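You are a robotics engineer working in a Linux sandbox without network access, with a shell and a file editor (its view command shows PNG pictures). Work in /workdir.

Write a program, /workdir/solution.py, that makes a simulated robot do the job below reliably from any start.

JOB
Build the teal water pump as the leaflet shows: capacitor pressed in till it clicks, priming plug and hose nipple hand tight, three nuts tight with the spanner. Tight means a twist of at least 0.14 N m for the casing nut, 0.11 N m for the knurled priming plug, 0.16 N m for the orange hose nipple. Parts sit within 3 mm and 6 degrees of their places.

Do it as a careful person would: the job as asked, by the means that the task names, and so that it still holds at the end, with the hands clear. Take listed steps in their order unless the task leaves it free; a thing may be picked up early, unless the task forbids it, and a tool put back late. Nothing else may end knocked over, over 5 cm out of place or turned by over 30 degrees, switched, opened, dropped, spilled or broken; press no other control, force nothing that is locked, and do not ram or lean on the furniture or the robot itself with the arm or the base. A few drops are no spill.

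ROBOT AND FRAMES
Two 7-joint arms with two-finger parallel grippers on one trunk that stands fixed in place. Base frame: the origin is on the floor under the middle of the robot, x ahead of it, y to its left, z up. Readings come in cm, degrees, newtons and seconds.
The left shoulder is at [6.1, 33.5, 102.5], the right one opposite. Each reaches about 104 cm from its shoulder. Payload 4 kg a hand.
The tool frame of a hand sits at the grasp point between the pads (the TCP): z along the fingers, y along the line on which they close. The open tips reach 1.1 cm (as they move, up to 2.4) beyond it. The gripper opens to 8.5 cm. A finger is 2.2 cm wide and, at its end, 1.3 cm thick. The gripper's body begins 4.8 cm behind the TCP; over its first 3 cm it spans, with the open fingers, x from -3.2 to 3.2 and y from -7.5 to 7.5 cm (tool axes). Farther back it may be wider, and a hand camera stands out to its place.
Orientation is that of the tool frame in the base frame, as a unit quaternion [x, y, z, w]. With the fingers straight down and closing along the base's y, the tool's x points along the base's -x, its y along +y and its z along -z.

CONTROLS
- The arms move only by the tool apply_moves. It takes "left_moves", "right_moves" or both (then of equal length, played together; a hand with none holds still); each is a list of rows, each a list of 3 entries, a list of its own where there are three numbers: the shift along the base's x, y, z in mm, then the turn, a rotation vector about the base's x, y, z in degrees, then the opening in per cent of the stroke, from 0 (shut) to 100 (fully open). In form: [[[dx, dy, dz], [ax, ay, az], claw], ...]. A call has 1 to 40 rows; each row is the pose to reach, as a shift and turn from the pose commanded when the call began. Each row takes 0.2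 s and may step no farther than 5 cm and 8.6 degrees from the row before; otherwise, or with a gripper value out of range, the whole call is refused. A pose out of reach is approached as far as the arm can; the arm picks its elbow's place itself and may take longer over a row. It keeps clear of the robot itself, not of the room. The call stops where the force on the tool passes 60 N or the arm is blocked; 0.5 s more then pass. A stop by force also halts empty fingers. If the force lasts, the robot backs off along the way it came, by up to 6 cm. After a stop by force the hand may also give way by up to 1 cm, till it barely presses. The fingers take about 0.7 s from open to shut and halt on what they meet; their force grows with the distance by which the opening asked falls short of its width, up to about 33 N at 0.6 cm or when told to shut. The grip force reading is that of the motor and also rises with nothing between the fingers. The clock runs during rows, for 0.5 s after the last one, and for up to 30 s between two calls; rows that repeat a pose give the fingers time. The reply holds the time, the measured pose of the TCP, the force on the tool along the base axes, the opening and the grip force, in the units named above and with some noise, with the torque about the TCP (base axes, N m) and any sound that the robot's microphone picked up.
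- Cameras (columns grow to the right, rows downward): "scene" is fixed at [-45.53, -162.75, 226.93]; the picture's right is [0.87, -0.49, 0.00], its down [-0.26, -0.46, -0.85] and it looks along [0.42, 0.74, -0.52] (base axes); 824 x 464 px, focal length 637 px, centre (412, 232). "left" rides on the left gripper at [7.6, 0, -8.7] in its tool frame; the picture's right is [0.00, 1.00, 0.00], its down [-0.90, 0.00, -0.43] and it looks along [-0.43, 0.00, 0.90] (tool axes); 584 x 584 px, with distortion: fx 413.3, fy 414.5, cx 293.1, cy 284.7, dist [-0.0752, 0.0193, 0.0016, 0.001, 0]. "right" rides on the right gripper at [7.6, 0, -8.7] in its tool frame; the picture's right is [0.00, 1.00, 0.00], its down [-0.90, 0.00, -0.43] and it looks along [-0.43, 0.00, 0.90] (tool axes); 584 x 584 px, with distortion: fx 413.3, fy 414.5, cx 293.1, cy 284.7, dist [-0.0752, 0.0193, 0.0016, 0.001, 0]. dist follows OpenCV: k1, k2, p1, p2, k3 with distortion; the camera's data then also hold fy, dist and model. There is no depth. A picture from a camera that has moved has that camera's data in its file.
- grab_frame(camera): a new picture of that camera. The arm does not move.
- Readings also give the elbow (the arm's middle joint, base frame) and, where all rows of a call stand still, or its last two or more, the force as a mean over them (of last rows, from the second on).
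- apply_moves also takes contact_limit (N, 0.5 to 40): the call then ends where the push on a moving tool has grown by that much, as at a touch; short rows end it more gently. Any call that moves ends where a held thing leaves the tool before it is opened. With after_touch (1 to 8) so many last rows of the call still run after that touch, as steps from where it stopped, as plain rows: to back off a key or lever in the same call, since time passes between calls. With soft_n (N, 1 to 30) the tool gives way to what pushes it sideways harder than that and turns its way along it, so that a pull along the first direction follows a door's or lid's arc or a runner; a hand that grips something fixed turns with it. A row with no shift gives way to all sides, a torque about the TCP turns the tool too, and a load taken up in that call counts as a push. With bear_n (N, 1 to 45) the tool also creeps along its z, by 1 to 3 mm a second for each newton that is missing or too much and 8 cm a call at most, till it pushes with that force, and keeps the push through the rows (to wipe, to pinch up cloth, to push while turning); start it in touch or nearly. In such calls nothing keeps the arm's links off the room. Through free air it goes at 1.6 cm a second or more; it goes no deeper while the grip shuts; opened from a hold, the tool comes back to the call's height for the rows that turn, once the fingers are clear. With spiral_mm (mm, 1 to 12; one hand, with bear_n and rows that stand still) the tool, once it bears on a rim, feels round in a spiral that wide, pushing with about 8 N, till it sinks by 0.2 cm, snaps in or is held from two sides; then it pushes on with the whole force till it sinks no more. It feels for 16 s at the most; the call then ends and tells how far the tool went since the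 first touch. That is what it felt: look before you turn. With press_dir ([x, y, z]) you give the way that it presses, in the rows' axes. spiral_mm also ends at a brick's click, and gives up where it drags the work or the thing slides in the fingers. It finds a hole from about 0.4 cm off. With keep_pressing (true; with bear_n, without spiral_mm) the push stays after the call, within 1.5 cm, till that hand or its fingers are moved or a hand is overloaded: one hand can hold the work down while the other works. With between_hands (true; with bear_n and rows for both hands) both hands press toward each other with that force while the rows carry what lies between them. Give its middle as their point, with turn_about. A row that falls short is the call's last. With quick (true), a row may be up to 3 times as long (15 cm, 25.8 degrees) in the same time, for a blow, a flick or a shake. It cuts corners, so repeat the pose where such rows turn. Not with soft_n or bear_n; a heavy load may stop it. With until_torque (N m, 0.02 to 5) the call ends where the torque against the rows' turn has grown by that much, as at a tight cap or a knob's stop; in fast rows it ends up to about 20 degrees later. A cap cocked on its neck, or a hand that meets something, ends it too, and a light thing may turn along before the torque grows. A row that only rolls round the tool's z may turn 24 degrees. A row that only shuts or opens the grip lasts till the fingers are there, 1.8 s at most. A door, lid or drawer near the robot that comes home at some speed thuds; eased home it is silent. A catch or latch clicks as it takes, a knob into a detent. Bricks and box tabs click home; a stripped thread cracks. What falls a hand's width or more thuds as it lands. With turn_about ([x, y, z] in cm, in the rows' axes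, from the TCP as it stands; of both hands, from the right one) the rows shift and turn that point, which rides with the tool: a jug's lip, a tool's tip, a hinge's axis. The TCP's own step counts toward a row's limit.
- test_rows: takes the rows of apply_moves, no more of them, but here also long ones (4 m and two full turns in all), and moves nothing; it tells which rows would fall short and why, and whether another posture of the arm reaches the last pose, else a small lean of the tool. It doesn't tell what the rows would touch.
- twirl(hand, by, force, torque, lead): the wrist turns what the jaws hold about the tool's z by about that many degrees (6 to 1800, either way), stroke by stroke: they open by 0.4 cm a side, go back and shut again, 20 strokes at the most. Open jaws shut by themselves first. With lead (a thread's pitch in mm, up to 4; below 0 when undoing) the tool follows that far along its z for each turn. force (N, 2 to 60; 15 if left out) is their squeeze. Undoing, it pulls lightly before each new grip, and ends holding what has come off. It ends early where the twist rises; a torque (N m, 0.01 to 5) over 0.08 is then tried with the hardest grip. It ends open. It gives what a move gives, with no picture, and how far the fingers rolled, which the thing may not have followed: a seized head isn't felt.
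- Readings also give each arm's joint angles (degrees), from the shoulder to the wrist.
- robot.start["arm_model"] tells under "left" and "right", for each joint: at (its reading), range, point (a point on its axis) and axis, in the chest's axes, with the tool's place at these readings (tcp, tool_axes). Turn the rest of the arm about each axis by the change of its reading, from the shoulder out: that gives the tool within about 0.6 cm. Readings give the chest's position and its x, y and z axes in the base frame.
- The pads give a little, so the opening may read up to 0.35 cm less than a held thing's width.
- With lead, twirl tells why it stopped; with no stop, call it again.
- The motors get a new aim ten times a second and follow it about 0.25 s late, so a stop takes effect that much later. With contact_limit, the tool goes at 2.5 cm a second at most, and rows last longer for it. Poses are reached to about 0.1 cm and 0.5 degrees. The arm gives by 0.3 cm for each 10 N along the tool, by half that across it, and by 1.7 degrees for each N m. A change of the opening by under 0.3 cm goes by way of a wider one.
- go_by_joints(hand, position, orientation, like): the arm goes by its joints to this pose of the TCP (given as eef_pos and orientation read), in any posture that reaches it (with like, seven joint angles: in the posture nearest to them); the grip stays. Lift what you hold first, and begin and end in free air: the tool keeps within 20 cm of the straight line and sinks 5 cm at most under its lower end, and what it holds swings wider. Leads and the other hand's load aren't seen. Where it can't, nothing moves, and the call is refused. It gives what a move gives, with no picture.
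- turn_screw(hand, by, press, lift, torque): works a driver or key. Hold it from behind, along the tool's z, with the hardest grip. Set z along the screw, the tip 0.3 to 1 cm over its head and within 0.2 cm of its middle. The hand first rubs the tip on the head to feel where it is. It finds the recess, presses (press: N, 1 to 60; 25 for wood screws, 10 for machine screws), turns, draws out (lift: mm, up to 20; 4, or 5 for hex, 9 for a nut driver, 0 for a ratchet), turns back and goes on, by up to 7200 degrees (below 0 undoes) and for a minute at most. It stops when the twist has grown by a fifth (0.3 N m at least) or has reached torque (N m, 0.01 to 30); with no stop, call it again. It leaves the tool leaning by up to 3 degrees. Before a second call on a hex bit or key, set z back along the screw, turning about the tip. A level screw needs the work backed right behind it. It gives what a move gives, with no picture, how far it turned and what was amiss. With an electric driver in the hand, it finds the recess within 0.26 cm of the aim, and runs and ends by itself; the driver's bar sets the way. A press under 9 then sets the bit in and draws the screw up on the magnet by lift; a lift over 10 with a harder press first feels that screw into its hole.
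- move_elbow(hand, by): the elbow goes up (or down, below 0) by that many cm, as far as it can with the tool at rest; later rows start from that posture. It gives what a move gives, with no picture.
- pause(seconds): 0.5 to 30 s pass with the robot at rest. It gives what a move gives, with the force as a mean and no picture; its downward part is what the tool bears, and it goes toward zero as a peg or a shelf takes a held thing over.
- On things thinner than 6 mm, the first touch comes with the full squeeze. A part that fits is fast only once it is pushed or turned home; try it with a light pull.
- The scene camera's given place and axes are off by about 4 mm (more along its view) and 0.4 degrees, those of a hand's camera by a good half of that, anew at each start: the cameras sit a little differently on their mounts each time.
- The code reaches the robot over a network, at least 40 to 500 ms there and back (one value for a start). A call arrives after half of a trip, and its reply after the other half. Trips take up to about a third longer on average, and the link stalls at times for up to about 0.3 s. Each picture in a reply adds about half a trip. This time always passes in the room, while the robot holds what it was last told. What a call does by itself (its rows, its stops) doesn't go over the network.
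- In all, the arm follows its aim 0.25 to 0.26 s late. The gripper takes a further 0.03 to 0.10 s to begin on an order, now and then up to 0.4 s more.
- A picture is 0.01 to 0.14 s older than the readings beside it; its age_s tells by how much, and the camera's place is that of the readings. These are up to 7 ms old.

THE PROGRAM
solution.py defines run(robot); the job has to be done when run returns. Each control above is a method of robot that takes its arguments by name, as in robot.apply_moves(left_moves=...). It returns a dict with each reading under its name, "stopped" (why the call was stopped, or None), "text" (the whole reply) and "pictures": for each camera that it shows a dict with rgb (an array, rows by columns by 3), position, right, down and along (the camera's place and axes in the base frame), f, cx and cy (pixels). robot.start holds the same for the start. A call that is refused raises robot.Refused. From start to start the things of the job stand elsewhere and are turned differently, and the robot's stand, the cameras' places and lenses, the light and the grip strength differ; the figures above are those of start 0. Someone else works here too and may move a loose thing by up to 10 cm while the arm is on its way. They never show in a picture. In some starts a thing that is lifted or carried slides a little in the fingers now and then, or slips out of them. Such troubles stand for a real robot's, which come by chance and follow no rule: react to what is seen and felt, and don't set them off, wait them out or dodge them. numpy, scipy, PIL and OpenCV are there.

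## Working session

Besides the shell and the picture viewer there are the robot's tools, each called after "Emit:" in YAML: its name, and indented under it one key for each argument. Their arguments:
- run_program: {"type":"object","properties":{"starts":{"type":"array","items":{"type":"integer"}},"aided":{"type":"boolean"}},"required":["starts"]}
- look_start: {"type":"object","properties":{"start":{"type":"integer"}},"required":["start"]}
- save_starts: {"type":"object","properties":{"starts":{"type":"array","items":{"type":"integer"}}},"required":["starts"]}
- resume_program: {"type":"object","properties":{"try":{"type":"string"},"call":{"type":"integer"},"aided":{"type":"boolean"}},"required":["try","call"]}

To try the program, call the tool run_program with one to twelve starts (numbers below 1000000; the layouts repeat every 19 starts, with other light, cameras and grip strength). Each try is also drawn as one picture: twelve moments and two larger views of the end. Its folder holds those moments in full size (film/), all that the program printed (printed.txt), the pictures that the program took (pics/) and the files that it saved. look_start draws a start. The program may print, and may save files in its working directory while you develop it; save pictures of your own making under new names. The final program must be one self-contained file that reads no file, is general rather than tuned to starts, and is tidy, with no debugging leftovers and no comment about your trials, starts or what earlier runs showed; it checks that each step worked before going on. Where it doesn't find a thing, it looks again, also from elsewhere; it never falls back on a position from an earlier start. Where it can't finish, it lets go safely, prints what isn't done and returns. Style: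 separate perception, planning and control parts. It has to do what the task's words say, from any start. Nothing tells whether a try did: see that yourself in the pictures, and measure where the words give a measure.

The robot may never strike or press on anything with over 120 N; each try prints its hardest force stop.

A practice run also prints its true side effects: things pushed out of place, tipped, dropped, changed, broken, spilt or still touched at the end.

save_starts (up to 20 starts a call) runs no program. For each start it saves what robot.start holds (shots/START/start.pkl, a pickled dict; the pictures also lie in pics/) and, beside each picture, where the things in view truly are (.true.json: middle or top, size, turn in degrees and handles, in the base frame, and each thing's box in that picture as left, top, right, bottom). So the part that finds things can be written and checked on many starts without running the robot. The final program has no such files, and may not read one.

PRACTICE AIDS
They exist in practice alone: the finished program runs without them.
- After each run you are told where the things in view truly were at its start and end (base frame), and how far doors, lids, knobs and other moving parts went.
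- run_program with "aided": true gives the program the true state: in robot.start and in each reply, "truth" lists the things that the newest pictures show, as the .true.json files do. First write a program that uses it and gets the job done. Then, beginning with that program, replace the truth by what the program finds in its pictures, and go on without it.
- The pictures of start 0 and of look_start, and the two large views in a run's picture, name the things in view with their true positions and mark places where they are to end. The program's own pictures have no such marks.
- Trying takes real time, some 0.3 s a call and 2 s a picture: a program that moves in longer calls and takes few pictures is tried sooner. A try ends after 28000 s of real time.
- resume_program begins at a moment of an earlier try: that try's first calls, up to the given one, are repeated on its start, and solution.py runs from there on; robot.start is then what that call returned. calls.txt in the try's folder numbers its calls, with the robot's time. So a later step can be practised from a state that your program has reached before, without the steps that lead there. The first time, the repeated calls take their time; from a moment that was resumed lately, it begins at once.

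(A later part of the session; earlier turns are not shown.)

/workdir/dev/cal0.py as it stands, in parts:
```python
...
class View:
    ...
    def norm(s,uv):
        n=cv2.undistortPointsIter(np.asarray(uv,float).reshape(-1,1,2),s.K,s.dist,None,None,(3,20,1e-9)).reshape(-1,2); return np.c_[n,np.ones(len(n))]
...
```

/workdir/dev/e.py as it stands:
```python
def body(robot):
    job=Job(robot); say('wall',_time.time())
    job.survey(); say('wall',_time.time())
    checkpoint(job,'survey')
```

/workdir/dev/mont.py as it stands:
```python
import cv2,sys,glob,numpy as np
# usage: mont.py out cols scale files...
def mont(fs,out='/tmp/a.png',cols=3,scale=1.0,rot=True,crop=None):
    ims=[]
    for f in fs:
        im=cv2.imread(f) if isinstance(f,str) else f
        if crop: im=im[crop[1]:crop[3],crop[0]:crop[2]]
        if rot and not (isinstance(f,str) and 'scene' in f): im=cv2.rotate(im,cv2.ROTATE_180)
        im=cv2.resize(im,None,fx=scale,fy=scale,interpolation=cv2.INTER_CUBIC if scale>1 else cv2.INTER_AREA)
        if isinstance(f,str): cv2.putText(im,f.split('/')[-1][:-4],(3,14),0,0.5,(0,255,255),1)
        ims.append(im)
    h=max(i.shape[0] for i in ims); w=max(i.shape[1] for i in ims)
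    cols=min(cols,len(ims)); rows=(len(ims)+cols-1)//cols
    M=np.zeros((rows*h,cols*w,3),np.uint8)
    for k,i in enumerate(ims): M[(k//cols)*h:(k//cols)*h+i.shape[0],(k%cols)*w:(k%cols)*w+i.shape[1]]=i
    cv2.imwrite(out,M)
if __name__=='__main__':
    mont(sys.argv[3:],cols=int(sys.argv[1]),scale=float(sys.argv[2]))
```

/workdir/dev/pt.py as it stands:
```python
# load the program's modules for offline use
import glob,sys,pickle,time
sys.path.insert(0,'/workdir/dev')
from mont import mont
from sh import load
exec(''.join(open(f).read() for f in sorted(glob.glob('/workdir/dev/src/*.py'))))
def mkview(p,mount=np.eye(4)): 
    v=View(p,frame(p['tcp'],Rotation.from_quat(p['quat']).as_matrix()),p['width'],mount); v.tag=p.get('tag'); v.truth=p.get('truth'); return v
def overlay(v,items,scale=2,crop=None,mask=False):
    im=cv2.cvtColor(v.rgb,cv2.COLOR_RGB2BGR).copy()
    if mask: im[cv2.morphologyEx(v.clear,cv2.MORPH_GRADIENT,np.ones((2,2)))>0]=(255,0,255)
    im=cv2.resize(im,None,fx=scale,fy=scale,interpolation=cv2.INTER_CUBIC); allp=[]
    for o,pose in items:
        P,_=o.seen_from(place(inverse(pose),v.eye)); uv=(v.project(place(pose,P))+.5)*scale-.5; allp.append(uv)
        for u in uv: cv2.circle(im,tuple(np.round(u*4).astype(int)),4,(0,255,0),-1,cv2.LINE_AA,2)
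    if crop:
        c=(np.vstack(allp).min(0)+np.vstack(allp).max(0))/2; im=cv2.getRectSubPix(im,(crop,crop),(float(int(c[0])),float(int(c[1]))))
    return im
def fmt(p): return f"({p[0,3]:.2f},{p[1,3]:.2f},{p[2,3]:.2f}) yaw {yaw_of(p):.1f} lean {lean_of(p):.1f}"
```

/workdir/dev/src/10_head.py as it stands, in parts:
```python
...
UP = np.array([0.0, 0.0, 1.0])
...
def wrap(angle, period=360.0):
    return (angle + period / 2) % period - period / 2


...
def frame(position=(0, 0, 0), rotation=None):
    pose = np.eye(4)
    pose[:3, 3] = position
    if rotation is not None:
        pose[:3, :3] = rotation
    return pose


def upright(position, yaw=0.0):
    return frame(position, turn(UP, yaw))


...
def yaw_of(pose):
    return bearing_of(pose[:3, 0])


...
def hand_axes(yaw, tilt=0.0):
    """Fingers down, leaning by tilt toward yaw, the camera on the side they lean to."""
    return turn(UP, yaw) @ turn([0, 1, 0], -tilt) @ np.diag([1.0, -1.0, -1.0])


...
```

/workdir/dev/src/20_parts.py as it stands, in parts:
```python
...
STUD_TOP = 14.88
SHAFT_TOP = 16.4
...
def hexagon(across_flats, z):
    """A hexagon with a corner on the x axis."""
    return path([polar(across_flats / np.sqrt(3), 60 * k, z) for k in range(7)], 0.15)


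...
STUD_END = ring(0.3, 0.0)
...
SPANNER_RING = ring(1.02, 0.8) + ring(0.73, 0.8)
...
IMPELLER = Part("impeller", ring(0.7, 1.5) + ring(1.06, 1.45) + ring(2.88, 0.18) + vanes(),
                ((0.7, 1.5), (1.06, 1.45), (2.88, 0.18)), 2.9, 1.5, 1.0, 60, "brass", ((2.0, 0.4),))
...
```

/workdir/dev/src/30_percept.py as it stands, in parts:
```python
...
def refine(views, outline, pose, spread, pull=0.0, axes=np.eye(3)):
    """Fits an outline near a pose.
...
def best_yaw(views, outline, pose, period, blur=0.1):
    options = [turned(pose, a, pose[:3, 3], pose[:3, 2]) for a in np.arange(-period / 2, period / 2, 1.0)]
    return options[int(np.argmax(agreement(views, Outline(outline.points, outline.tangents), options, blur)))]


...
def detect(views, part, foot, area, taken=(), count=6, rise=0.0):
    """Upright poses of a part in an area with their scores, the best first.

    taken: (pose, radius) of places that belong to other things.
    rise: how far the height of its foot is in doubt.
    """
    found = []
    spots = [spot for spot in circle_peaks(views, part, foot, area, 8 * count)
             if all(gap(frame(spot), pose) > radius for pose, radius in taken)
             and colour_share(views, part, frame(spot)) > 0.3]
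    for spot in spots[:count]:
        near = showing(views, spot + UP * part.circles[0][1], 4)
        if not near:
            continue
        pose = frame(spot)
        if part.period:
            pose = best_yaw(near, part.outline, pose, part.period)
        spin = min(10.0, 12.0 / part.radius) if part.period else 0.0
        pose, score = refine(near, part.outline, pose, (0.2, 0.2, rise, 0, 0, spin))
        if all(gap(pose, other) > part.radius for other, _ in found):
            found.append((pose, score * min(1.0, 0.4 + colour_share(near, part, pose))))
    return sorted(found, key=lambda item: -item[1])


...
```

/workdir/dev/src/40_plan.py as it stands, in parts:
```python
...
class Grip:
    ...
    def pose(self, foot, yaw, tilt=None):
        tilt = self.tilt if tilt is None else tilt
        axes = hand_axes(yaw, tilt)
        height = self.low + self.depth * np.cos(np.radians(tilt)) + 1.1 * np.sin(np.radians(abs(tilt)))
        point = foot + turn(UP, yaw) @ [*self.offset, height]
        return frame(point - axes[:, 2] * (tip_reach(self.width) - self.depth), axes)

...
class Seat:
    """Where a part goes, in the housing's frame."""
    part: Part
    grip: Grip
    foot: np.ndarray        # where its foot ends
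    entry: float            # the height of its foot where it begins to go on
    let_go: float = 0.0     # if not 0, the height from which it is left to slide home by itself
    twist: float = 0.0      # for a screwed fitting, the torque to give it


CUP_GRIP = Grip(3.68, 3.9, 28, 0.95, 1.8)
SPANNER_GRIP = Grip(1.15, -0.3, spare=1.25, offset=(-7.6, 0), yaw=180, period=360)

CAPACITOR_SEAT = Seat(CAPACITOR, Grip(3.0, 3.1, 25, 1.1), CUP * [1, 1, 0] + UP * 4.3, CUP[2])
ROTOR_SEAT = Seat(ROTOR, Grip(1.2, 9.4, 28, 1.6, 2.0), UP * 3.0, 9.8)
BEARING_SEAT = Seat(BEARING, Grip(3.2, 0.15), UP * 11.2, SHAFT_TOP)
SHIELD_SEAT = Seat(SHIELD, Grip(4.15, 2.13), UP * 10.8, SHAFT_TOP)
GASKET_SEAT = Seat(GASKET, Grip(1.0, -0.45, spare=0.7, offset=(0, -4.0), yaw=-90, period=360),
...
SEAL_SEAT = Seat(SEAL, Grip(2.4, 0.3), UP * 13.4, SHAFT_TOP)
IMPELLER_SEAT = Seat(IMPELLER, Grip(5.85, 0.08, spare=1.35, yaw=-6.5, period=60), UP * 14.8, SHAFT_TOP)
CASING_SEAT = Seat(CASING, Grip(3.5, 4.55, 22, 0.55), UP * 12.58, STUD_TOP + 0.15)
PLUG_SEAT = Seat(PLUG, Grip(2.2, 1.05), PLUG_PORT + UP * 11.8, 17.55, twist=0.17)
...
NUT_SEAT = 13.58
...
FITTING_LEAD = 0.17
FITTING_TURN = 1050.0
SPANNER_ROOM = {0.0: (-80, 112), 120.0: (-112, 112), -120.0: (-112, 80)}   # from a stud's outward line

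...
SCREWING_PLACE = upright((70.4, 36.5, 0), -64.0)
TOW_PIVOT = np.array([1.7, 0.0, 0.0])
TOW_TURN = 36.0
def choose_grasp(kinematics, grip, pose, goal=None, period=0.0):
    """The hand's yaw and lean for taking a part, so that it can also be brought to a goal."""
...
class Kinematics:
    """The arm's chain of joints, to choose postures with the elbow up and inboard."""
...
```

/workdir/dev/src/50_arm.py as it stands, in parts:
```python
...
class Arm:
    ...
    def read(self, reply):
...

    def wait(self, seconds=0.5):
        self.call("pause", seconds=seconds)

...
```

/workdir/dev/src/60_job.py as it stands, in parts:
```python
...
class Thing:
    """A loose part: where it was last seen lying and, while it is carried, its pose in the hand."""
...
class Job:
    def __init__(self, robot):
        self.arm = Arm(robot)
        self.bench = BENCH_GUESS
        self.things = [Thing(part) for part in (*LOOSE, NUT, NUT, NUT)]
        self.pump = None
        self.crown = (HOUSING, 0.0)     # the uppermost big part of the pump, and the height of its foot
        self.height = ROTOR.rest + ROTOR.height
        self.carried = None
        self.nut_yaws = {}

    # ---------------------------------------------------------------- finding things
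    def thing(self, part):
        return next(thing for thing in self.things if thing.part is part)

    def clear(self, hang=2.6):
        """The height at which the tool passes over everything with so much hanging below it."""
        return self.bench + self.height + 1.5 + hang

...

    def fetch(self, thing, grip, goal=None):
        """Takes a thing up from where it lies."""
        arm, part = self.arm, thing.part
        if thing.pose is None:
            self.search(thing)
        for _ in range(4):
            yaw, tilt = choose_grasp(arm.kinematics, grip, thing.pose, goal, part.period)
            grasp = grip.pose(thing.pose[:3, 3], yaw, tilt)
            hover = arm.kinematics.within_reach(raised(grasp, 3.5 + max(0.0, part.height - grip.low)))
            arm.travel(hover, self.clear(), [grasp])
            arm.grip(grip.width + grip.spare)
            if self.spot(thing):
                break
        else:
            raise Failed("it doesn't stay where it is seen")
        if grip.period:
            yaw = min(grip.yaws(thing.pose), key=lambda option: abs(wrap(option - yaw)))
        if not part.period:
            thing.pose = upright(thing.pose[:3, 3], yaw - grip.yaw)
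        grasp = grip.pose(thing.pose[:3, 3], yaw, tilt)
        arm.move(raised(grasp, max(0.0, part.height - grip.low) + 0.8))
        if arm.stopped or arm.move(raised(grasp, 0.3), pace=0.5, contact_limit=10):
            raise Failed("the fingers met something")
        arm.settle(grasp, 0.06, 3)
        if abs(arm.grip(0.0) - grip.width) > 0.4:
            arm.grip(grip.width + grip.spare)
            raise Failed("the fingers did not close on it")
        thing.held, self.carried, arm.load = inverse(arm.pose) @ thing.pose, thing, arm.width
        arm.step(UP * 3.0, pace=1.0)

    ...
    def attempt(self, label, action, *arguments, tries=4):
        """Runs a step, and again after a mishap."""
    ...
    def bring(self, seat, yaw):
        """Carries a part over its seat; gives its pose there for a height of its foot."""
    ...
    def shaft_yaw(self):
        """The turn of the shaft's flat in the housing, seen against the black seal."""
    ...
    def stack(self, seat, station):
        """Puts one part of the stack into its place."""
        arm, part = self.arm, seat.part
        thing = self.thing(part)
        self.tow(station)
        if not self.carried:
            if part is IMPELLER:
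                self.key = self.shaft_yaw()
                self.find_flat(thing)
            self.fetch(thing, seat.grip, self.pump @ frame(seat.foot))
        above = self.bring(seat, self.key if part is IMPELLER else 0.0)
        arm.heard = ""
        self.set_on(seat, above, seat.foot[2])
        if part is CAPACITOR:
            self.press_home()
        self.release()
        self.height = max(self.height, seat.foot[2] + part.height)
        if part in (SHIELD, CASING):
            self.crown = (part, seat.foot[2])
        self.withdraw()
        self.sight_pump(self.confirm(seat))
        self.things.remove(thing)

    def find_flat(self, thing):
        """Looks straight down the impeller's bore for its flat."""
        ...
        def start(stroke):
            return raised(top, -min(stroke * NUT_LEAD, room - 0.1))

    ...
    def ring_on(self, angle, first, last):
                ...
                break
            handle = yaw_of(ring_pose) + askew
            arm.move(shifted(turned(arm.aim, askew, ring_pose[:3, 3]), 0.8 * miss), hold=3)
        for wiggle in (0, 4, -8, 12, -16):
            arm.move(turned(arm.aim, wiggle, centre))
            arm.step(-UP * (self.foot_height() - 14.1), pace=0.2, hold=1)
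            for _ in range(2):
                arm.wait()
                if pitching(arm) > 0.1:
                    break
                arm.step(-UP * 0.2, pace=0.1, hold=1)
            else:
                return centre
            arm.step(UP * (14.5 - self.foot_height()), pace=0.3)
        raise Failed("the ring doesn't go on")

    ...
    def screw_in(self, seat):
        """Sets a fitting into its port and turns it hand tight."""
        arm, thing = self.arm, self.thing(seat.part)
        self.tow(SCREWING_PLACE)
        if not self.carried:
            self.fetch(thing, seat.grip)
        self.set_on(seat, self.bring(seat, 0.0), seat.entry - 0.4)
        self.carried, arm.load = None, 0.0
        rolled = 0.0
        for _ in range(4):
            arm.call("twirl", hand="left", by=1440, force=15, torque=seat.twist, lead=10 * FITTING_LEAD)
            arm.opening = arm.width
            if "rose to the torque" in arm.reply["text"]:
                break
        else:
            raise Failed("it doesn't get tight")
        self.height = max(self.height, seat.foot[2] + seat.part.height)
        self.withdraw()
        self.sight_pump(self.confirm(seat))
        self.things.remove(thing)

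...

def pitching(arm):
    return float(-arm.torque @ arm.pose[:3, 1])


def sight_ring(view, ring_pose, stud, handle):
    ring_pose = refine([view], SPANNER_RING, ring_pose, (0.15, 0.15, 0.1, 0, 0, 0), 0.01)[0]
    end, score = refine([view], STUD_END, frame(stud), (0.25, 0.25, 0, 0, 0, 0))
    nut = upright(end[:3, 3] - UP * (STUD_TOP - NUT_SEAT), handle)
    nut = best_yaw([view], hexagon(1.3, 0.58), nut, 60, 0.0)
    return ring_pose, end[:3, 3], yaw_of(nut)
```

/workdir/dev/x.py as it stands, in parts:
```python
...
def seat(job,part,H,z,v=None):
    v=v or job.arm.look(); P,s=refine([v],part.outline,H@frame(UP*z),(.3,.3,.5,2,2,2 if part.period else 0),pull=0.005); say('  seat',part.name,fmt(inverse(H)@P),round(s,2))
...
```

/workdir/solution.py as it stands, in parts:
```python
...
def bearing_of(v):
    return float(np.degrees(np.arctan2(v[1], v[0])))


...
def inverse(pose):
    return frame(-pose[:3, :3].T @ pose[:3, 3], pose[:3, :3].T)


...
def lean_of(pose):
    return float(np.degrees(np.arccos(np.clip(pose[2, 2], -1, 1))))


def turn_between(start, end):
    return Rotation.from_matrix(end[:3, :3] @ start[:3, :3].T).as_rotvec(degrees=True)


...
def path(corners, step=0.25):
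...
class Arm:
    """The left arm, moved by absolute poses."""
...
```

```bash
cd /workdir; python3 - <<'E'
import re
def sub(fn,a,b,n=1):
    s=open(fn).read(); assert s.count(a)>=1,(fn,a); 
    if n: assert s.count(a)==n,(fn,a,s.count(a))
    open(fn,'w').write(s.replace(a,b))
P='dev/src/40_plan.py'; J='dev/src/60_job.py'; A='dev/src/50_arm.py'; V='dev/src/30_percept.py'
sub(P,"""    let_go: float = 0.0 ""","""    period: float = 0.0     # the turn after which it fits again; 0 for any
    let_go: float = 0.0 """)
sub(P,"UP * 3.0, 9.8)","UP * 3.0, 9.8, 360)")
sub(P,"UP * 10.8, SHAFT_TOP)","UP * 10.8, SHAFT_TOP, 120)")
sub(P,"UP * 14.8, SHAFT_TOP)","UP * 14.8, SHAFT_TOP, 360)")
sub(P,"STUD_TOP + 0.15)","STUD_TOP + 0.15, 360)")
sub(P,"FITTING_TURN = 1050.0\n","")
sub(J,"        rolled = 0.0\n","")
sub(J,"        self.nut_yaws = {}\n","        self.key = 0.0                  # the turn of the shaft's flat in the housing\n        self.nut_yaws = {}\n")
sub(J,'''    def fetch(self, thing, grip, goal=None):
        """Takes a thing up from where it lies."""''','''    def fetch(self, thing, grip, goal=None, period=0.0):
        """Takes a thing up from where it lies, with a grip that will also do at a goal."""''')
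sub(J,"""            yaw, tilt = choose_grasp(arm.kinematics, grip, thing.pose, goal, part.period)
""","""            if part is IMPELLER:
                self.find_flat(thing)
            yaw, tilt = choose_grasp(arm.kinematics, grip, thing.pose, goal, period)
""")
sub(J,"""        if part.period:
            yaw += part.period * round(wrap(yaw_of(arm.pose @ self.carried.held) - yaw_of(above(0))) / part.period)
""","""        if seat.period:
            yaw += seat.period * round(wrap(yaw_of(arm.pose @ self.carried.held) - yaw_of(above(0))) / seat.period)
""")
sub(J,"""            if part is IMPELLER:
                self.key = self.shaft_yaw()
                self.find_flat(thing)
            self.fetch(thing, seat.grip, self.pump @ frame(seat.foot))
        above = self.bring(seat, self.key if part is IMPELLER else 0.0)
""","""            if part is IMPELLER:
                self.key = self.shaft_yaw()
            self.fetch(thing, seat.grip, self.pump @ upright(seat.foot, self.key * (part is IMPELLER)), seat.period)
        above = self.bring(seat, self.key * (part is IMPELLER))
""")
s=open(J).read()
i=s.index("\n\ndef pitching(arm)")
s=s[:i]+'''
    def leave(self):
        """Lets go of what is still held and takes the hand well clear."""
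        arm = self.arm
        try:
            if self.carried:
                self.attempt("setting down what is held", self.put_back, tries=2)
        except Failed:
            self.carried = None
        self.attempt("taking the hand away", arm.travel, frame(PARKING_PLACE + UP * self.bench, hand_axes(0)),
                     self.clear())


def run(robot):
    job = Job(robot)
    steps = list(job.steps())
    try:
        while steps:
            job.attempt(*steps[0])
            del steps[0]
        print("The pump is built.")
    except Failed:
        print("Not done: " + "; ".join(label for label, *_ in steps))
    try:
        job.leave()
    except Failed:
        print("The hand could not be taken away.")
'''
s=s.replace("pitching(arm)","arm.pitching()")
open(J,'w').write(s)
sub(P,"TOW_PIVOT =","PARKING_PLACE = np.array([52.0, 30.0, 28.0])\nTOW_PIVOT =")
sub(A,"    def wait(self",'''    def pitching(self):
        """The torque from a push upward on a tool's tip that stands out under the camera."""
        return float(self.torque @ self.pose[:3, 1])

    def wait(self''')
s=open(V).read().rstrip('\n')+'''


def sight_ring(view, ring_pose, stud, handle):
    """The spanner's pose, the end of the stud that shows through its ring, and the turn of the nut."""
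    ring_pose = refine([view], SPANNER_RING, ring_pose, (0.15, 0.15, 0.1, 0, 0, 0), 0.01)[0]
    end = refine([view], STUD_END, frame(stud), (0.25, 0.25, 0, 0, 0, 0))[0]
    nut = upright(end[:3, 3] - UP * (STUD_TOP - NUT_SEAT), handle)
    return ring_pose, end[:3, 3], yaw_of(best_yaw([view], hexagon(1.3, 0.58), nut, 60, 0.0))


'''
open(V,'w').write(s)
E
grep -n "T\[-0.1[0-9],-0.1" runs/020_start0/log.txt | head -5 | cut -c1-300; grep -n "T\[-0.1[0-9],-0.1" runs/019_start0/log.txt | head -5 | cut -c1-300; sed -n 1,60p runs/020_start0/log.txt | cut -c1-260
```

```text
52:#440 pause  {'seconds': 0.5} t734.1 R42 -> [68.01,47.15,89.42] y-44.0 l0.1 F[-0.5,-0.2,2.0] T[-0.14,-0.16,-0.03] w1.37 g32.6 q3,4=54,54 e30 
36:#436 apply [24] [-0.0,-0.0,-14.0] r0.0 c0 {'contact_limit': 4} t734.0 R295 -> [67.77,47.3,89.29] y-43.9 l0.5 F[1.7,-0.9,0.6] T[-0.14,-0.1,0.02] w1.36 g32.9 q3,4=62,55 e28 
39:#437 pause  {'seconds': 0.5} t735.1 R298 -> [67.77,47.31,89.29] y-43.9 l0.5 F[1.7,-1.1,1.9] T[-0.15,-0.13,0.01] w1.36 g32.7 q3,4=62,55 e28 
#409 apply [3] [0.0,0.0,0.0] r0.0 c22  t689.6 R2 -> [73.63,42.53,90.27] y75.8 l0.3 F[-0.8,-0.1,-0.8] T[-0.04,-0.02,0.0] w1.97 g0.1 q3,4=65,32 e30 
#410 apply [2] [0.0,0.0,60.0] r0.0 c22  t690.7 R3 -> [73.74,42.41,96.28] y75.8 l0.3 F[0.3,-0.2,0.4] T[0.0,0.0,0.0] w1.97 g0.1 q3,4=63,17 e34 
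#411 apply [1] [-6.8,-2.2,7.3] r0.1 c22  t691.4 R3 -> [72.99,42.15,97.07] y75.8 l0.3 F[-0.1,-0.3,-0.8] T[-0.01,-0.04,0.02] w1.97 g0.0 q3,4=64,22 e33 
#412 go_by   t694.7 R5 -> [55.19,9.32,97.02] y86.8 l0.1 F[-0.9,0.3,0.4] T[0.02,0.0,0.01] w1.97 g0.1 q3,4=11,71 e21 
#413 apply [6] [0.0,0.0,-164.0] r0.0 c22  t696.5 R6 -> [55.25,9.36,80.58] y86.9 l0.0 F[0.0,0.3,-0.2] T[-0.01,0.0,-0.02] w1.97 g0.0 q3,4=10,84 e18 
#414 apply [3] [0.0,0.0,0.0] r0.0 c28  t697.9 R6 -> [55.24,9.35,80.6] y86.9 l0.0 F[-0.5,0.0,0.3] T[-0.01,0.03,0.03] w2.45 g0.1 q3,4=10,84 e18 
#415 pause  {'seconds': 0.5} t698.9 R7 -> [55.24,9.35,80.61] y86.9 l0.0 F[-0.5,-0.5,-0.2] T[0.0,0.0,0.0] w2.45 g0.0 q3,4=10,84 e18 
#416 picture 0
   T housing [70.8, 37.6, 81.4] y-138.0 t0; nut [60.9, 19.8, 75.5] y-82.0 t0; nut [62.1, 10.8, 75.5] y-82.0 t0; spanner [55.3, 9.4, 75.8] y-92.0 t2; rest [55.3, 9.4, 74.8] y-92.0 t0
(55.67,17.02,75.45) y-92.5 l0.0 0.5943813707512535
#417 apply [1] [1.2,0.8,-20.0] r0.8 c28  t699.9 R9 -> [55.35,9.39,78.56] y87.4 l0.2 F[-0.3,0.5,-0.1] T[-0.03,0.02,-0.01] w2.45 g0.1 q3,4=10,84 e17 
#418 apply [4] [0.0,0.0,-10.0] r0.0 c28  t701.3 R9 -> [55.4,9.38,77.64] y87.4 l0.2 F[0.3,0.3,0.2] T[-0.03,0.02,-0.01] w2.45 g0.0 q3,4=10,84 e17 
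#419 apply [4] [-0.4,0.3,-0.3] r0.0 c28  t702.6 R10 -> [55.34,9.43,77.55] y87.4 l0.2 F[0.6,0.2,0.2] T[0.02,-0.01,0.01] w2.45 g0.1 q3,4=10,85 e17 
#420 apply [3] [0.0,0.0,0.0] r0.0 c0  t704.2 R11 -> [55.34,9.42,77.55] y87.4 l0.2 F[0.0,0.4,0.4] T[-0.03,0.01,-0.03] w1.37 g32.4 q3,4=10,85 e17 
#421 apply [3] [0.0,0.0,30.0] r0.0 c0  t705.4 R12 -> [55.3,9.51,80.54] y87.2 l0.2 F[0.0,0.2,-0.4] T[-0.01,-0.01,0.0] w1.37 g32.9 q3,4=10,84 e18 
#422 pause  {'seconds': 0.5} t706.4 R12 -> [55.3,9.52,80.5] y87.4 l0.2 F[0.4,0.4,-0.2] T[-0.03,-0.03,-0.01] w1.37 g32.8 q3,4=10,84 e18 
#423 picture 1
   T housing [70.8, 37.6, 81.4] y-138.0 t0; nut [60.9, 19.8, 75.5] y-82.0 t0; nut [62.1, 10.8, 75.5] y-82.0 t0; spanner [55.4, 9.5, 78.7] y-92.0 t1; rest [55.3, 9.4, 74.8] y-92.0 t0
  inhand spanner d [ 0.09 -0.01  0.  ] [-0.   0.  -0.3] 0.49 prior score [0.24] w 1.37
p[7.6  0.08 2.08] r[   0.3 -179.8   -0. ]
#424 apply [6] [-0.0,0.7,174.3] r0.2 c0  t708.4 R15 -> [55.24,9.5,97.95] y87.4 l0.2 F[-0.6,-0.1,-0.9] T[-0.02,-0.02,0.0] w1.37 g32.3 q3,4=12,70 e21 
#425 go_by   t718.4 R20 -> [68.05,47.14,98.03] y-44.0 l0.3 F[-0.3,0.5,-0.7] T[0.0,0.0,0.0] w1.37 g33.3 q3,4=55,42 e32 
#426 apply [3] [0.0,0.0,-66.4] r0.0 c0  t719.5 R21 -> [67.94,47.16,91.38] y-44.0 l0.3 F[-0.3,0.0,-1.1] T[0.0,0.0,-0.02] w1.37 g32.6 q3,4=55,52 e30 
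#427 pause  {'seconds': 0.5} t720.6 R21 -> [67.96,47.16,91.42] y-44.0 l0.3 F[0.1,0.3,-0.8] T[-0.01,0.02,0.03] w1.37 g33.0 q3,4=55,52 e30 
#428 picture 2
   T housing [70.8, 37.6, 81.4] y-138.0 t0; nut [73.5, 41.9, 87.9] y-14.0 t0; spanner [67.9, 47.1, 89.7] y137.0 t1
stud (73.47,41.83,88.94) y0.0 l0.0 0.9317582246290439 ring (73.43,41.88,89.31) y135.8 l0.1 0.8753391445350753
#429 apply [4] [0.4,-0.4,-1.5] r0.0 c0  t722.2 R24 -> [68.06,47.12,91.28] y-44.0 l0.3 F[-0.1,-0.4,-0.3] T[0.03,0.01,0.02] w1.37 g33.1 q3,4=55,52 e30 
#430 pause  {'seconds': 0.5} t723.3 R24 -> [68.06,47.12,91.28] y-44.0 l0.3 F[0.1,0.1,-1.0] T[0.02,0.0,0.01] w1.37 g32.7 q3,4=55,52 e30 
#431 picture 3
   T housing [70.8, 37.6, 81.4] y-138.0 t0; nut [73.5, 41.9, 87.9] y-14.0 t0; spanner [68.0, 47.1, 89.5] y137.0 t1
stud (73.46,41.83,88.94) y0.0 l0.0 0.9055167828087786 ring (73.51,41.83,89.17) y135.8 l0.1 0.868812692634396
#432 apply [4] [-0.5,0.0,-1.5] r0.0 c0  t724.9 R27 -> [68.05,47.12,91.15] y-44.0 l0.3 F[0.0,0.2,-1.3] T[0.0,-0.01,-0.02] w1.37 g33.0 q3,4=55,52 e30 
#433 pause  {'seconds': 0.5} t726.0 R28 -> [68.05,47.12,91.16] y-44.0 l0.3 F[-0.4,0.1,-0.6] T[0.02,0.02,-0.02] w1.37 g33.0 q3,4=55,52 e30 
#434 picture 4
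   T housing [70.8, 37.6, 81.4] y-138.0 t0; nut [73.5, 41.9, 87.9] y-14.0 t0; spanner [68.0, 47.1, 89.4] y137.0 t1
stud (73.45,41.83,88.94) y0.0 l0.0 0.9018450922663442 ring (73.50,41.83,89.05) y135.8 l0.1 0.8585157042923968
#435 apply [4] [-0.4,0.0,-1.5] r0.0 c0  t727.6 R30 -> [67.95,47.17,90.93] y-44.0 l0.3 F[0.2,-0.2,-0.4] T[0.01,-0.01,0.01] w1.37 g33.0 q3,4=55,52 e30 
CHECKPOINT span_over call 435 t727.6 real 30
#436 apply [4] [-0.0,-0.0,-4.0] r0.0 c0 {'contact_limit': 4} t729.0 R31 -> [68.03,47.15,90.52] y-44.0 l0.3 F[1.1,0.3,-0.8] T[0.01,0.01,0.01] w1.37 g32.3 q3,4=55,52 e30 
  lowered 0.41 of 0.40 F[ 1.1  0.3 -0.8] 
(-2.83,4.85,14.35) y-176.8 l0.1 [0.01 0.01 0.01]
#437 apply [4] [-0.0,-0.0,-4.0] r0.0 c0 {'contact_limit': 4} t730.3 R33 -> [67.98,47.09,90.1] y-44.0 l0.3 F[0.6,-0.2,-1.5] T[-0.01,0.01,0.0] w1.37 g32.9 q3,4=54,53 e30 
  lowered 0.42 of 0.40 F[ 0.6 -0.2 -1.5] 
(-2.81,4.77,13.93) y-176.8 l0.1 [-0.01  0.01  0.  ]
#438 apply [4] [-0.0,-0.0,-4.0] r0.0 c0 {'contact_limit': 4} t731.7 R36 -> [68.02,47.14,89.79] y-44.0 l0.2 F[-2.0,0.9,-0.1] T[-0.04,0.02,-0.09] w1.37 g32.7 q3,4=54,53 e30 
  lowered 0.31 of 0.40 F[-2.   0.9 -0.1] 
(-2.82,4.83,13.63) y-176.8 l0.1 [-0.04  0.02 -0.09]
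#439 apply [4] [-0.0,-0.0,-4.0] r0.0 c0 {'contact_limit': 4} t733.1 R39 -> [68.01,47.14,89.48] y-44.0 l0.1 F[-0.5,0.9,2.6] T[-0.14,-0.07,-0.02] w1.37 g32.5 q3,4=54,54 e30 
  lowered 0.31 of 0.40 F[-0.5  0.9  2.6] 
(-2.82,4.82,13.35) y-176.8 l0.2 [-0.14 -0.07 -0.02]
#440 pause  {'seconds': 0.5} t734.1 R42 -> [68.01,47.15,89.42] y-44.0 l0.1 F[-0.5,-0.2,2.0] T[-0.14,-0.16,-0.03] w1.37 g32.6 q3,4=54,54 e30 
#441 picture 5
   T housing [70.8, 37.6, 81.4] y-138.0 t0; nut [73.5, 41.9, 87.9] y-13.0 t0; spanner [67.9, 47.1, 87.7] y137.0 t3
CHECKPOINT span_on call 441 t734.1 real 43
#442 apply [31] [0.0,0.0,0.0] r45.0 c0 {'until_torque': 0.08,'turn_about': [5.4439746724455915,-5.317982533592279,-0.0]} t735.5 R46 -> [68.16,47.34,89.37] y-46.0 l0.3 F[-0.6,0.3,0.2] T[0.02,0.0,-0.04] w1.37 g33.1 q3,4=53,53 e30 stopped in row 3 (left hand): th
0.08 yaw 133.83180950991766 twist -0.0228340288157831
#443 pause  {'seconds': 0.5} t736.5 R49 -> [68.17,47.34,89.38] y-46.0 l0.3 F[-0.4,1.3,-1.3] T[0.05,0.02,0.02] w1.37 g32.5 q3,4=53,53 e30 
#444 picture 6
   T housing [70.8, 37.6, 81.4] y-138.0 t0; nut [73.5, 41.9, 87.9] y-13.0 t0; spanner [68.1, 47.3, 87.7] y135.0 t3
```

```bash
cd /workdir; sed -i 's/SPANNER_GRIP = Grip(1.15, -0.3, spare=1.25/SPANNER_GRIP = Grip(1.35, -0.3, spare=1.05/' dev/src/40_plan.py
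cat > dev/hooks.py <<'E'


# ---------------------------------------------------------------- dev hooks
import pickle, time as _time, os as _os, traceback as _tb, sys as _sys, glob as _glob, builtins as _bi, io as _io
DEV = dict(n=0, k=0, t0=_time.time(), truth=None, T=[], job=None, stop=None)
def fmt(p): return f"({p[0,3]:.2f},{p[1,3]:.2f},{p[2,3]:.2f}) y{yaw_of(p):.1f} l{lean_of(p):.1f}"
def rel(t): return f"p{np.round(t[:3,3],2)} r{np.round(turn_between(np.eye(4),t),1)}"
_LOG=open('log.txt','w'); _SH=open('shots.pkl','wb')
def log(*a): _bi.print(*a,file=_LOG,flush=True)
def print(*a): _bi.print(*a); log('PRINT',*a)
say=print
def _tr(t): return f"{t['name'].split()[-1]} {t['centre']} y{t.get('yaw')} t{t.get('tilt')}".replace(', ',',')
class Spy:
    def __init__(s, robot): s.r = robot; s.start = robot.start; s.Refused = robot.Refused; s.seen={}
    def __getattr__(s, name):
        f = getattr(s.r, name)
        def g(**kw):
            try: r = f(**kw)
            except s.Refused as e:
                log('REFUSED',name,str(e)[:300]); raise
            DEV['n'] += 1
            if name == 'grab_frame':
                p = dict(r['pictures'][kw['camera']]); l = DEV['last']; tr=r.get('truth'); tr=tr['things'] if isinstance(tr,dict) else tr
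                p.update(tcp=l['left_eef_pos'], quat=l['left_orientation'], width=l['left_width'], tag=str(DEV['n']), truth=tr, mount=DEV['job'].arm.mount)
                p['png']=cv2.imencode('.jpg',p.pop('rgb'),[1,96])[1]
                pickle.dump(p,_SH); _SH.flush(); DEV['k']+=1
                new=[_tr(t) for t in tr or [] if _tr(t) not in s.seen]; s.seen.update({x:1 for x in new})
                log(f"#{DEV['n']} picture {DEV['k']-1}", 'T '+'; '.join(new) if new else '')
            elif 'left_eef_pos' in r:
                DEV['last'] = r
                extra = ' | '.join(l for l in r['text'].split('\n') if not l.startswith(('t:', 'left_', 'right_', 'chest', 'left joints', 'truth','stops so far','hardest')))
                if name=='pause' and not extra and _sys._getframe(3).f_code.co_name=='look': return r
                R = Rotation.from_quat(r['left_orientation']).as_matrix()
                o = {k: v for k, v in kw.items() if k not in ('left_moves', 'position', 'orientation', 'like', 'hand','seconds')}
                last=kw['left_moves'][-1] if 'left_moves' in kw else None
                cmd=f"[{len(kw['left_moves'])}] {np.round(last[0],1).tolist()} r{np.linalg.norm(last[1]):.1f} c{last[2]:.0f}" if last else ''
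                log(f"#{DEV['n']} {name[:5]} {cmd} {o or ''} t{r['t']} -> {r['left_eef_pos']} y{bearing_of(R[:,0]):.1f} l{np.degrees(np.arccos(np.clip(-R[2,2],-1,1))):.1f} F{r['left_force']} T{r['left_wrist_torque']} w{r['left_width']} g{r['left_grip_force']} e{r['left_elbow'][1]:.0f} {extra}".replace(', ',','))
            return r
        return g
class _P(pickle.Pickler):
    def persistent_id(s,o): return o.name if isinstance(o,Part) else None
class _U(pickle.Unpickler):
    def persistent_load(s,n): return next(v for v in globals().values() if isinstance(v,Part) and v.name==n)
    def find_class(s,m,n): return globals()[n] if n in ('Thing','Kinematics','Grip') else super().find_class(m,n)
def _plain(t): return None if t is None else dict(t.__dict__)
def checkpoint(job, index):
    a=job.arm; d={k:v for k,v in job.__dict__.items() if k not in ('arm','things','carried')}
    st=dict(job=d, things=[_plain(t) for t in job.things], carried=next((i for i,t in enumerate(job.things) if t is job.carried),None),
            arm={k:v for k,v in a.__dict__.items() if k not in ('robot','kinematics','reply','heard')}, kin=a.kinematics.__dict__, n=DEV['n'], index=index, t=DEV['last']['t'])
    _os.makedirs('ck',exist_ok=True); _P(open(f"ck/{DEV['n']:04d}.pkl",'wb')).dump(st)
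def restore(robot):
    r=robot.start
    if 'left_eef_pos' not in r: r=robot.pause(seconds=0.5); DEV['n']+=1
    DEV['last']=r; best=[]
    for fn in _glob.glob('/workdir/runs/*/ck/*.pkl'):
        try: st=_U(open(fn,'rb')).load()
        except Exception: continue
        best.append((np.linalg.norm(st['arm']['pose'][:3,3]-r['left_eef_pos'])+np.abs(st['arm']['angles']-r['left_joint angles']).max()/2+abs(st['t']-r['t'])/20,fn,st))
    d,fn,st=min(best,key=lambda b:b[0]); log('RESTORED',fn,round(d,2)); DEV['n']+=st['n']
    arm = Arm.__new__(Arm); arm.robot = robot; arm.kinematics = Kinematics.__new__(Kinematics); arm.kinematics.__dict__.update(st['kin'])
    arm.__dict__.update(st['arm']); arm.heard=''; arm.read(r)
    robot.start=dict(r,arm_model=dict(left=dict(at=[0]*7,range=[[0,1]]*7,point=np.ones((7,3)),axis=np.ones((7,3)),tcp=[0,0,0],tool_axes=np.eye(3))))
    job=_Job(robot); job.arm=arm; job.__dict__.update(st['job'])
    job.things=[Thing(**t) for t in st['things']]; job.carried=None if st['carried'] is None else job.things[st['carried']]
    return job, st['index']
def _logged(name, show):
    f=globals()[name]
    def g(*a,**k):
        r=f(*a,**k); c=_sys._getframe(1)
        if 'self' in c.f_locals or c.f_code.co_name in ('sight_ring','<listcomp>'):
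            try: log('   ',c.f_code.co_name,name,show(r,*a))
            except Exception as e: log('logfail',e)
        return r
    globals()[name]=g
_logged('refine',lambda r,v,o,p,*a:f"{fmt(r[0])} d{np.round((r[0]-p)[:3,3],2)} dy{wrap(yaw_of(r[0])-yaw_of(p)):.1f} s{r[1]:.2f}")
_logged('detect',lambda r,v,part,*a:part.name+' '+' | '.join(f"{fmt(p)} s{s:.2f}" for p,s in r[:2]))
_logged('in_hand',lambda r,v,part,h,*a:f"{part.name} {fmt(v.tool@r[0])} change {rel(inverse(h)@r[0])} s{r[1]:.2f}")
_logged('with_flat_found',lambda r,*a:fmt(r))
_logged('choose_grasp',lambda r,*a:r)
_logged('spanner_sweep',lambda r,*a:np.round(r,1))
_logged('calibrate',lambda r,*a:rel(r))
def _method(cls,name,show):
    f=getattr(cls,name)
    def g(s,*a,**k):
        r=f(s,*a,**k); log('   ',name,show(r)); return r
    setattr(cls,name,g)
_method(Job,'foot_height',lambda r:f"{r:.2f}")
_method(Job,'shaft_yaw',lambda r:f"{r:.1f}")
_method(Arm,'twist',lambda r:f"{r:.3f}")
_Job=Job
class _Stop(BaseException): pass
def _make(robot):
    if robot.start.get('t',1)<0.01: job,index=_Job(robot),0
    else: job,index=restore(robot)
    DEV['job']=job; steps=list(job.steps()); job.steps=lambda: steps[index:]
    attempt=job.attempt; labels=[s[0] for s in steps]
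    def wrapped(label,*a,**k):
        if label in labels:
            i=labels.index(label); hide=[job.__dict__.pop(n) for n in ('steps','attempt')]
            checkpoint(job,i); job.steps,job.attempt=hide
            log(f"STEP {i} {label} call {DEV['n']} t{DEV['last']['t']} real {_time.time()-DEV['t0']:.0f} cpu {_time.process_time():.0f}")
            if DEV['stop'] is not None and i>=DEV['stop']: raise _Stop()
        return attempt(label,*a,**k)
    job.attempt=wrapped
    return job
_run=run
def run(robot):
    global Job
    spy = Spy(robot); DEV['last'] = robot.start; Job=_make
    try: (DEV.get('body') or _run)(spy)
    except _Stop: pass
    except Exception: say(_tb.format_exc())
    finally: say('real', round(_time.time()-DEV['t0']), 'calls', DEV['n'], 't', DEV['last']['t'], 'cpu', round(_time.process_time()))
E
cat > dev/build.sh <<'E'
#!/bin/bash
# build.sh final | build.sh [extra.py]
cd /workdir
if [ "$1" = final ]; then cat dev/src/*.py > solution.py; else cat dev/src/*.py dev/hooks.py $1 > solution.py; fi
python3 -m py_compile solution.py
E
cat > dev/lg.sh <<'E'
#!/bin/bash
# lg.sh RUN[_startK] [from] [to] [width]
d=$(ls -d /workdir/runs/$(printf '%s' "$1")* | head -1); echo $d
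sed -n "/${2:-.}/,/${3:-NEVER}/p" $d/log.txt | sed 's/stopped in row/row/g; s/(left hand)//g; s/the commanded pose is now the measured one/CMD=MEAS/g; s/contact_limit/cl/; s/the commanded pose now lies on the row.s line/CMD=LINE/' | cut -c1-${4:-260}
E
cat > dev/sh.py <<'E'
import pickle,sys,cv2,numpy as np,glob
sys.path.insert(0,'/workdir/dev')
from mont import mont
def load(run,fn='shots.pkl'):
    f=open(sorted(glob.glob(f'/workdir/runs/{run}') or glob.glob(f'/workdir/runs/{run}_*'))[0]+'/'+fn,'rb'); S=[]
    while True:
        try: o=pickle.load(f)
        except Exception: break
        S+= o if isinstance(o,list) else [o]
    for p in S:
        if 'png' in p: p['rgb']=cv2.imdecode(p['png'],1)
    return S
if __name__=='__main__':
    S=load(sys.argv[1]); cols=int(sys.argv[2]); sc=float(sys.argv[3])
    idx=[int(i) for i in sys.argv[4].split(',')] if len(sys.argv)>4 else range(len(S))
    crop=[int(i) for i in sys.argv[5].split(',')] if len(sys.argv)>5 else None
    ims=[]
    for i in idx:
        im=cv2.cvtColor(S[i]['rgb'],cv2.COLOR_RGB2BGR).copy()
        if crop: im=im[crop[1]:crop[3],crop[0]:crop[2]].copy()
        cv2.putText(im,f"{i} {S[i]['tag']}",(3,14),0,0.5,(0,255,255),1); ims.append(im)
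    mont(ims,cols=cols,scale=sc,rot=False)
E
sed -i "s/^def mkview(p,mount=np.eye(4)): /def mkview(p,mount=None):\n    mount=p.get('mount',np.eye(4)) if mount is None else mount/" dev/pt.py
mv dev/x.py dev/x_old.py; echo "DEV['stop']=9" > dev/e.py; dev/build.sh dev/e.py; python3 -c "import solution"; rm -f log.txt shots.pkl; python3 -m pyflakes solution.py 2>&1 | head
```

```text
python3.13: No module named pyflakes
```

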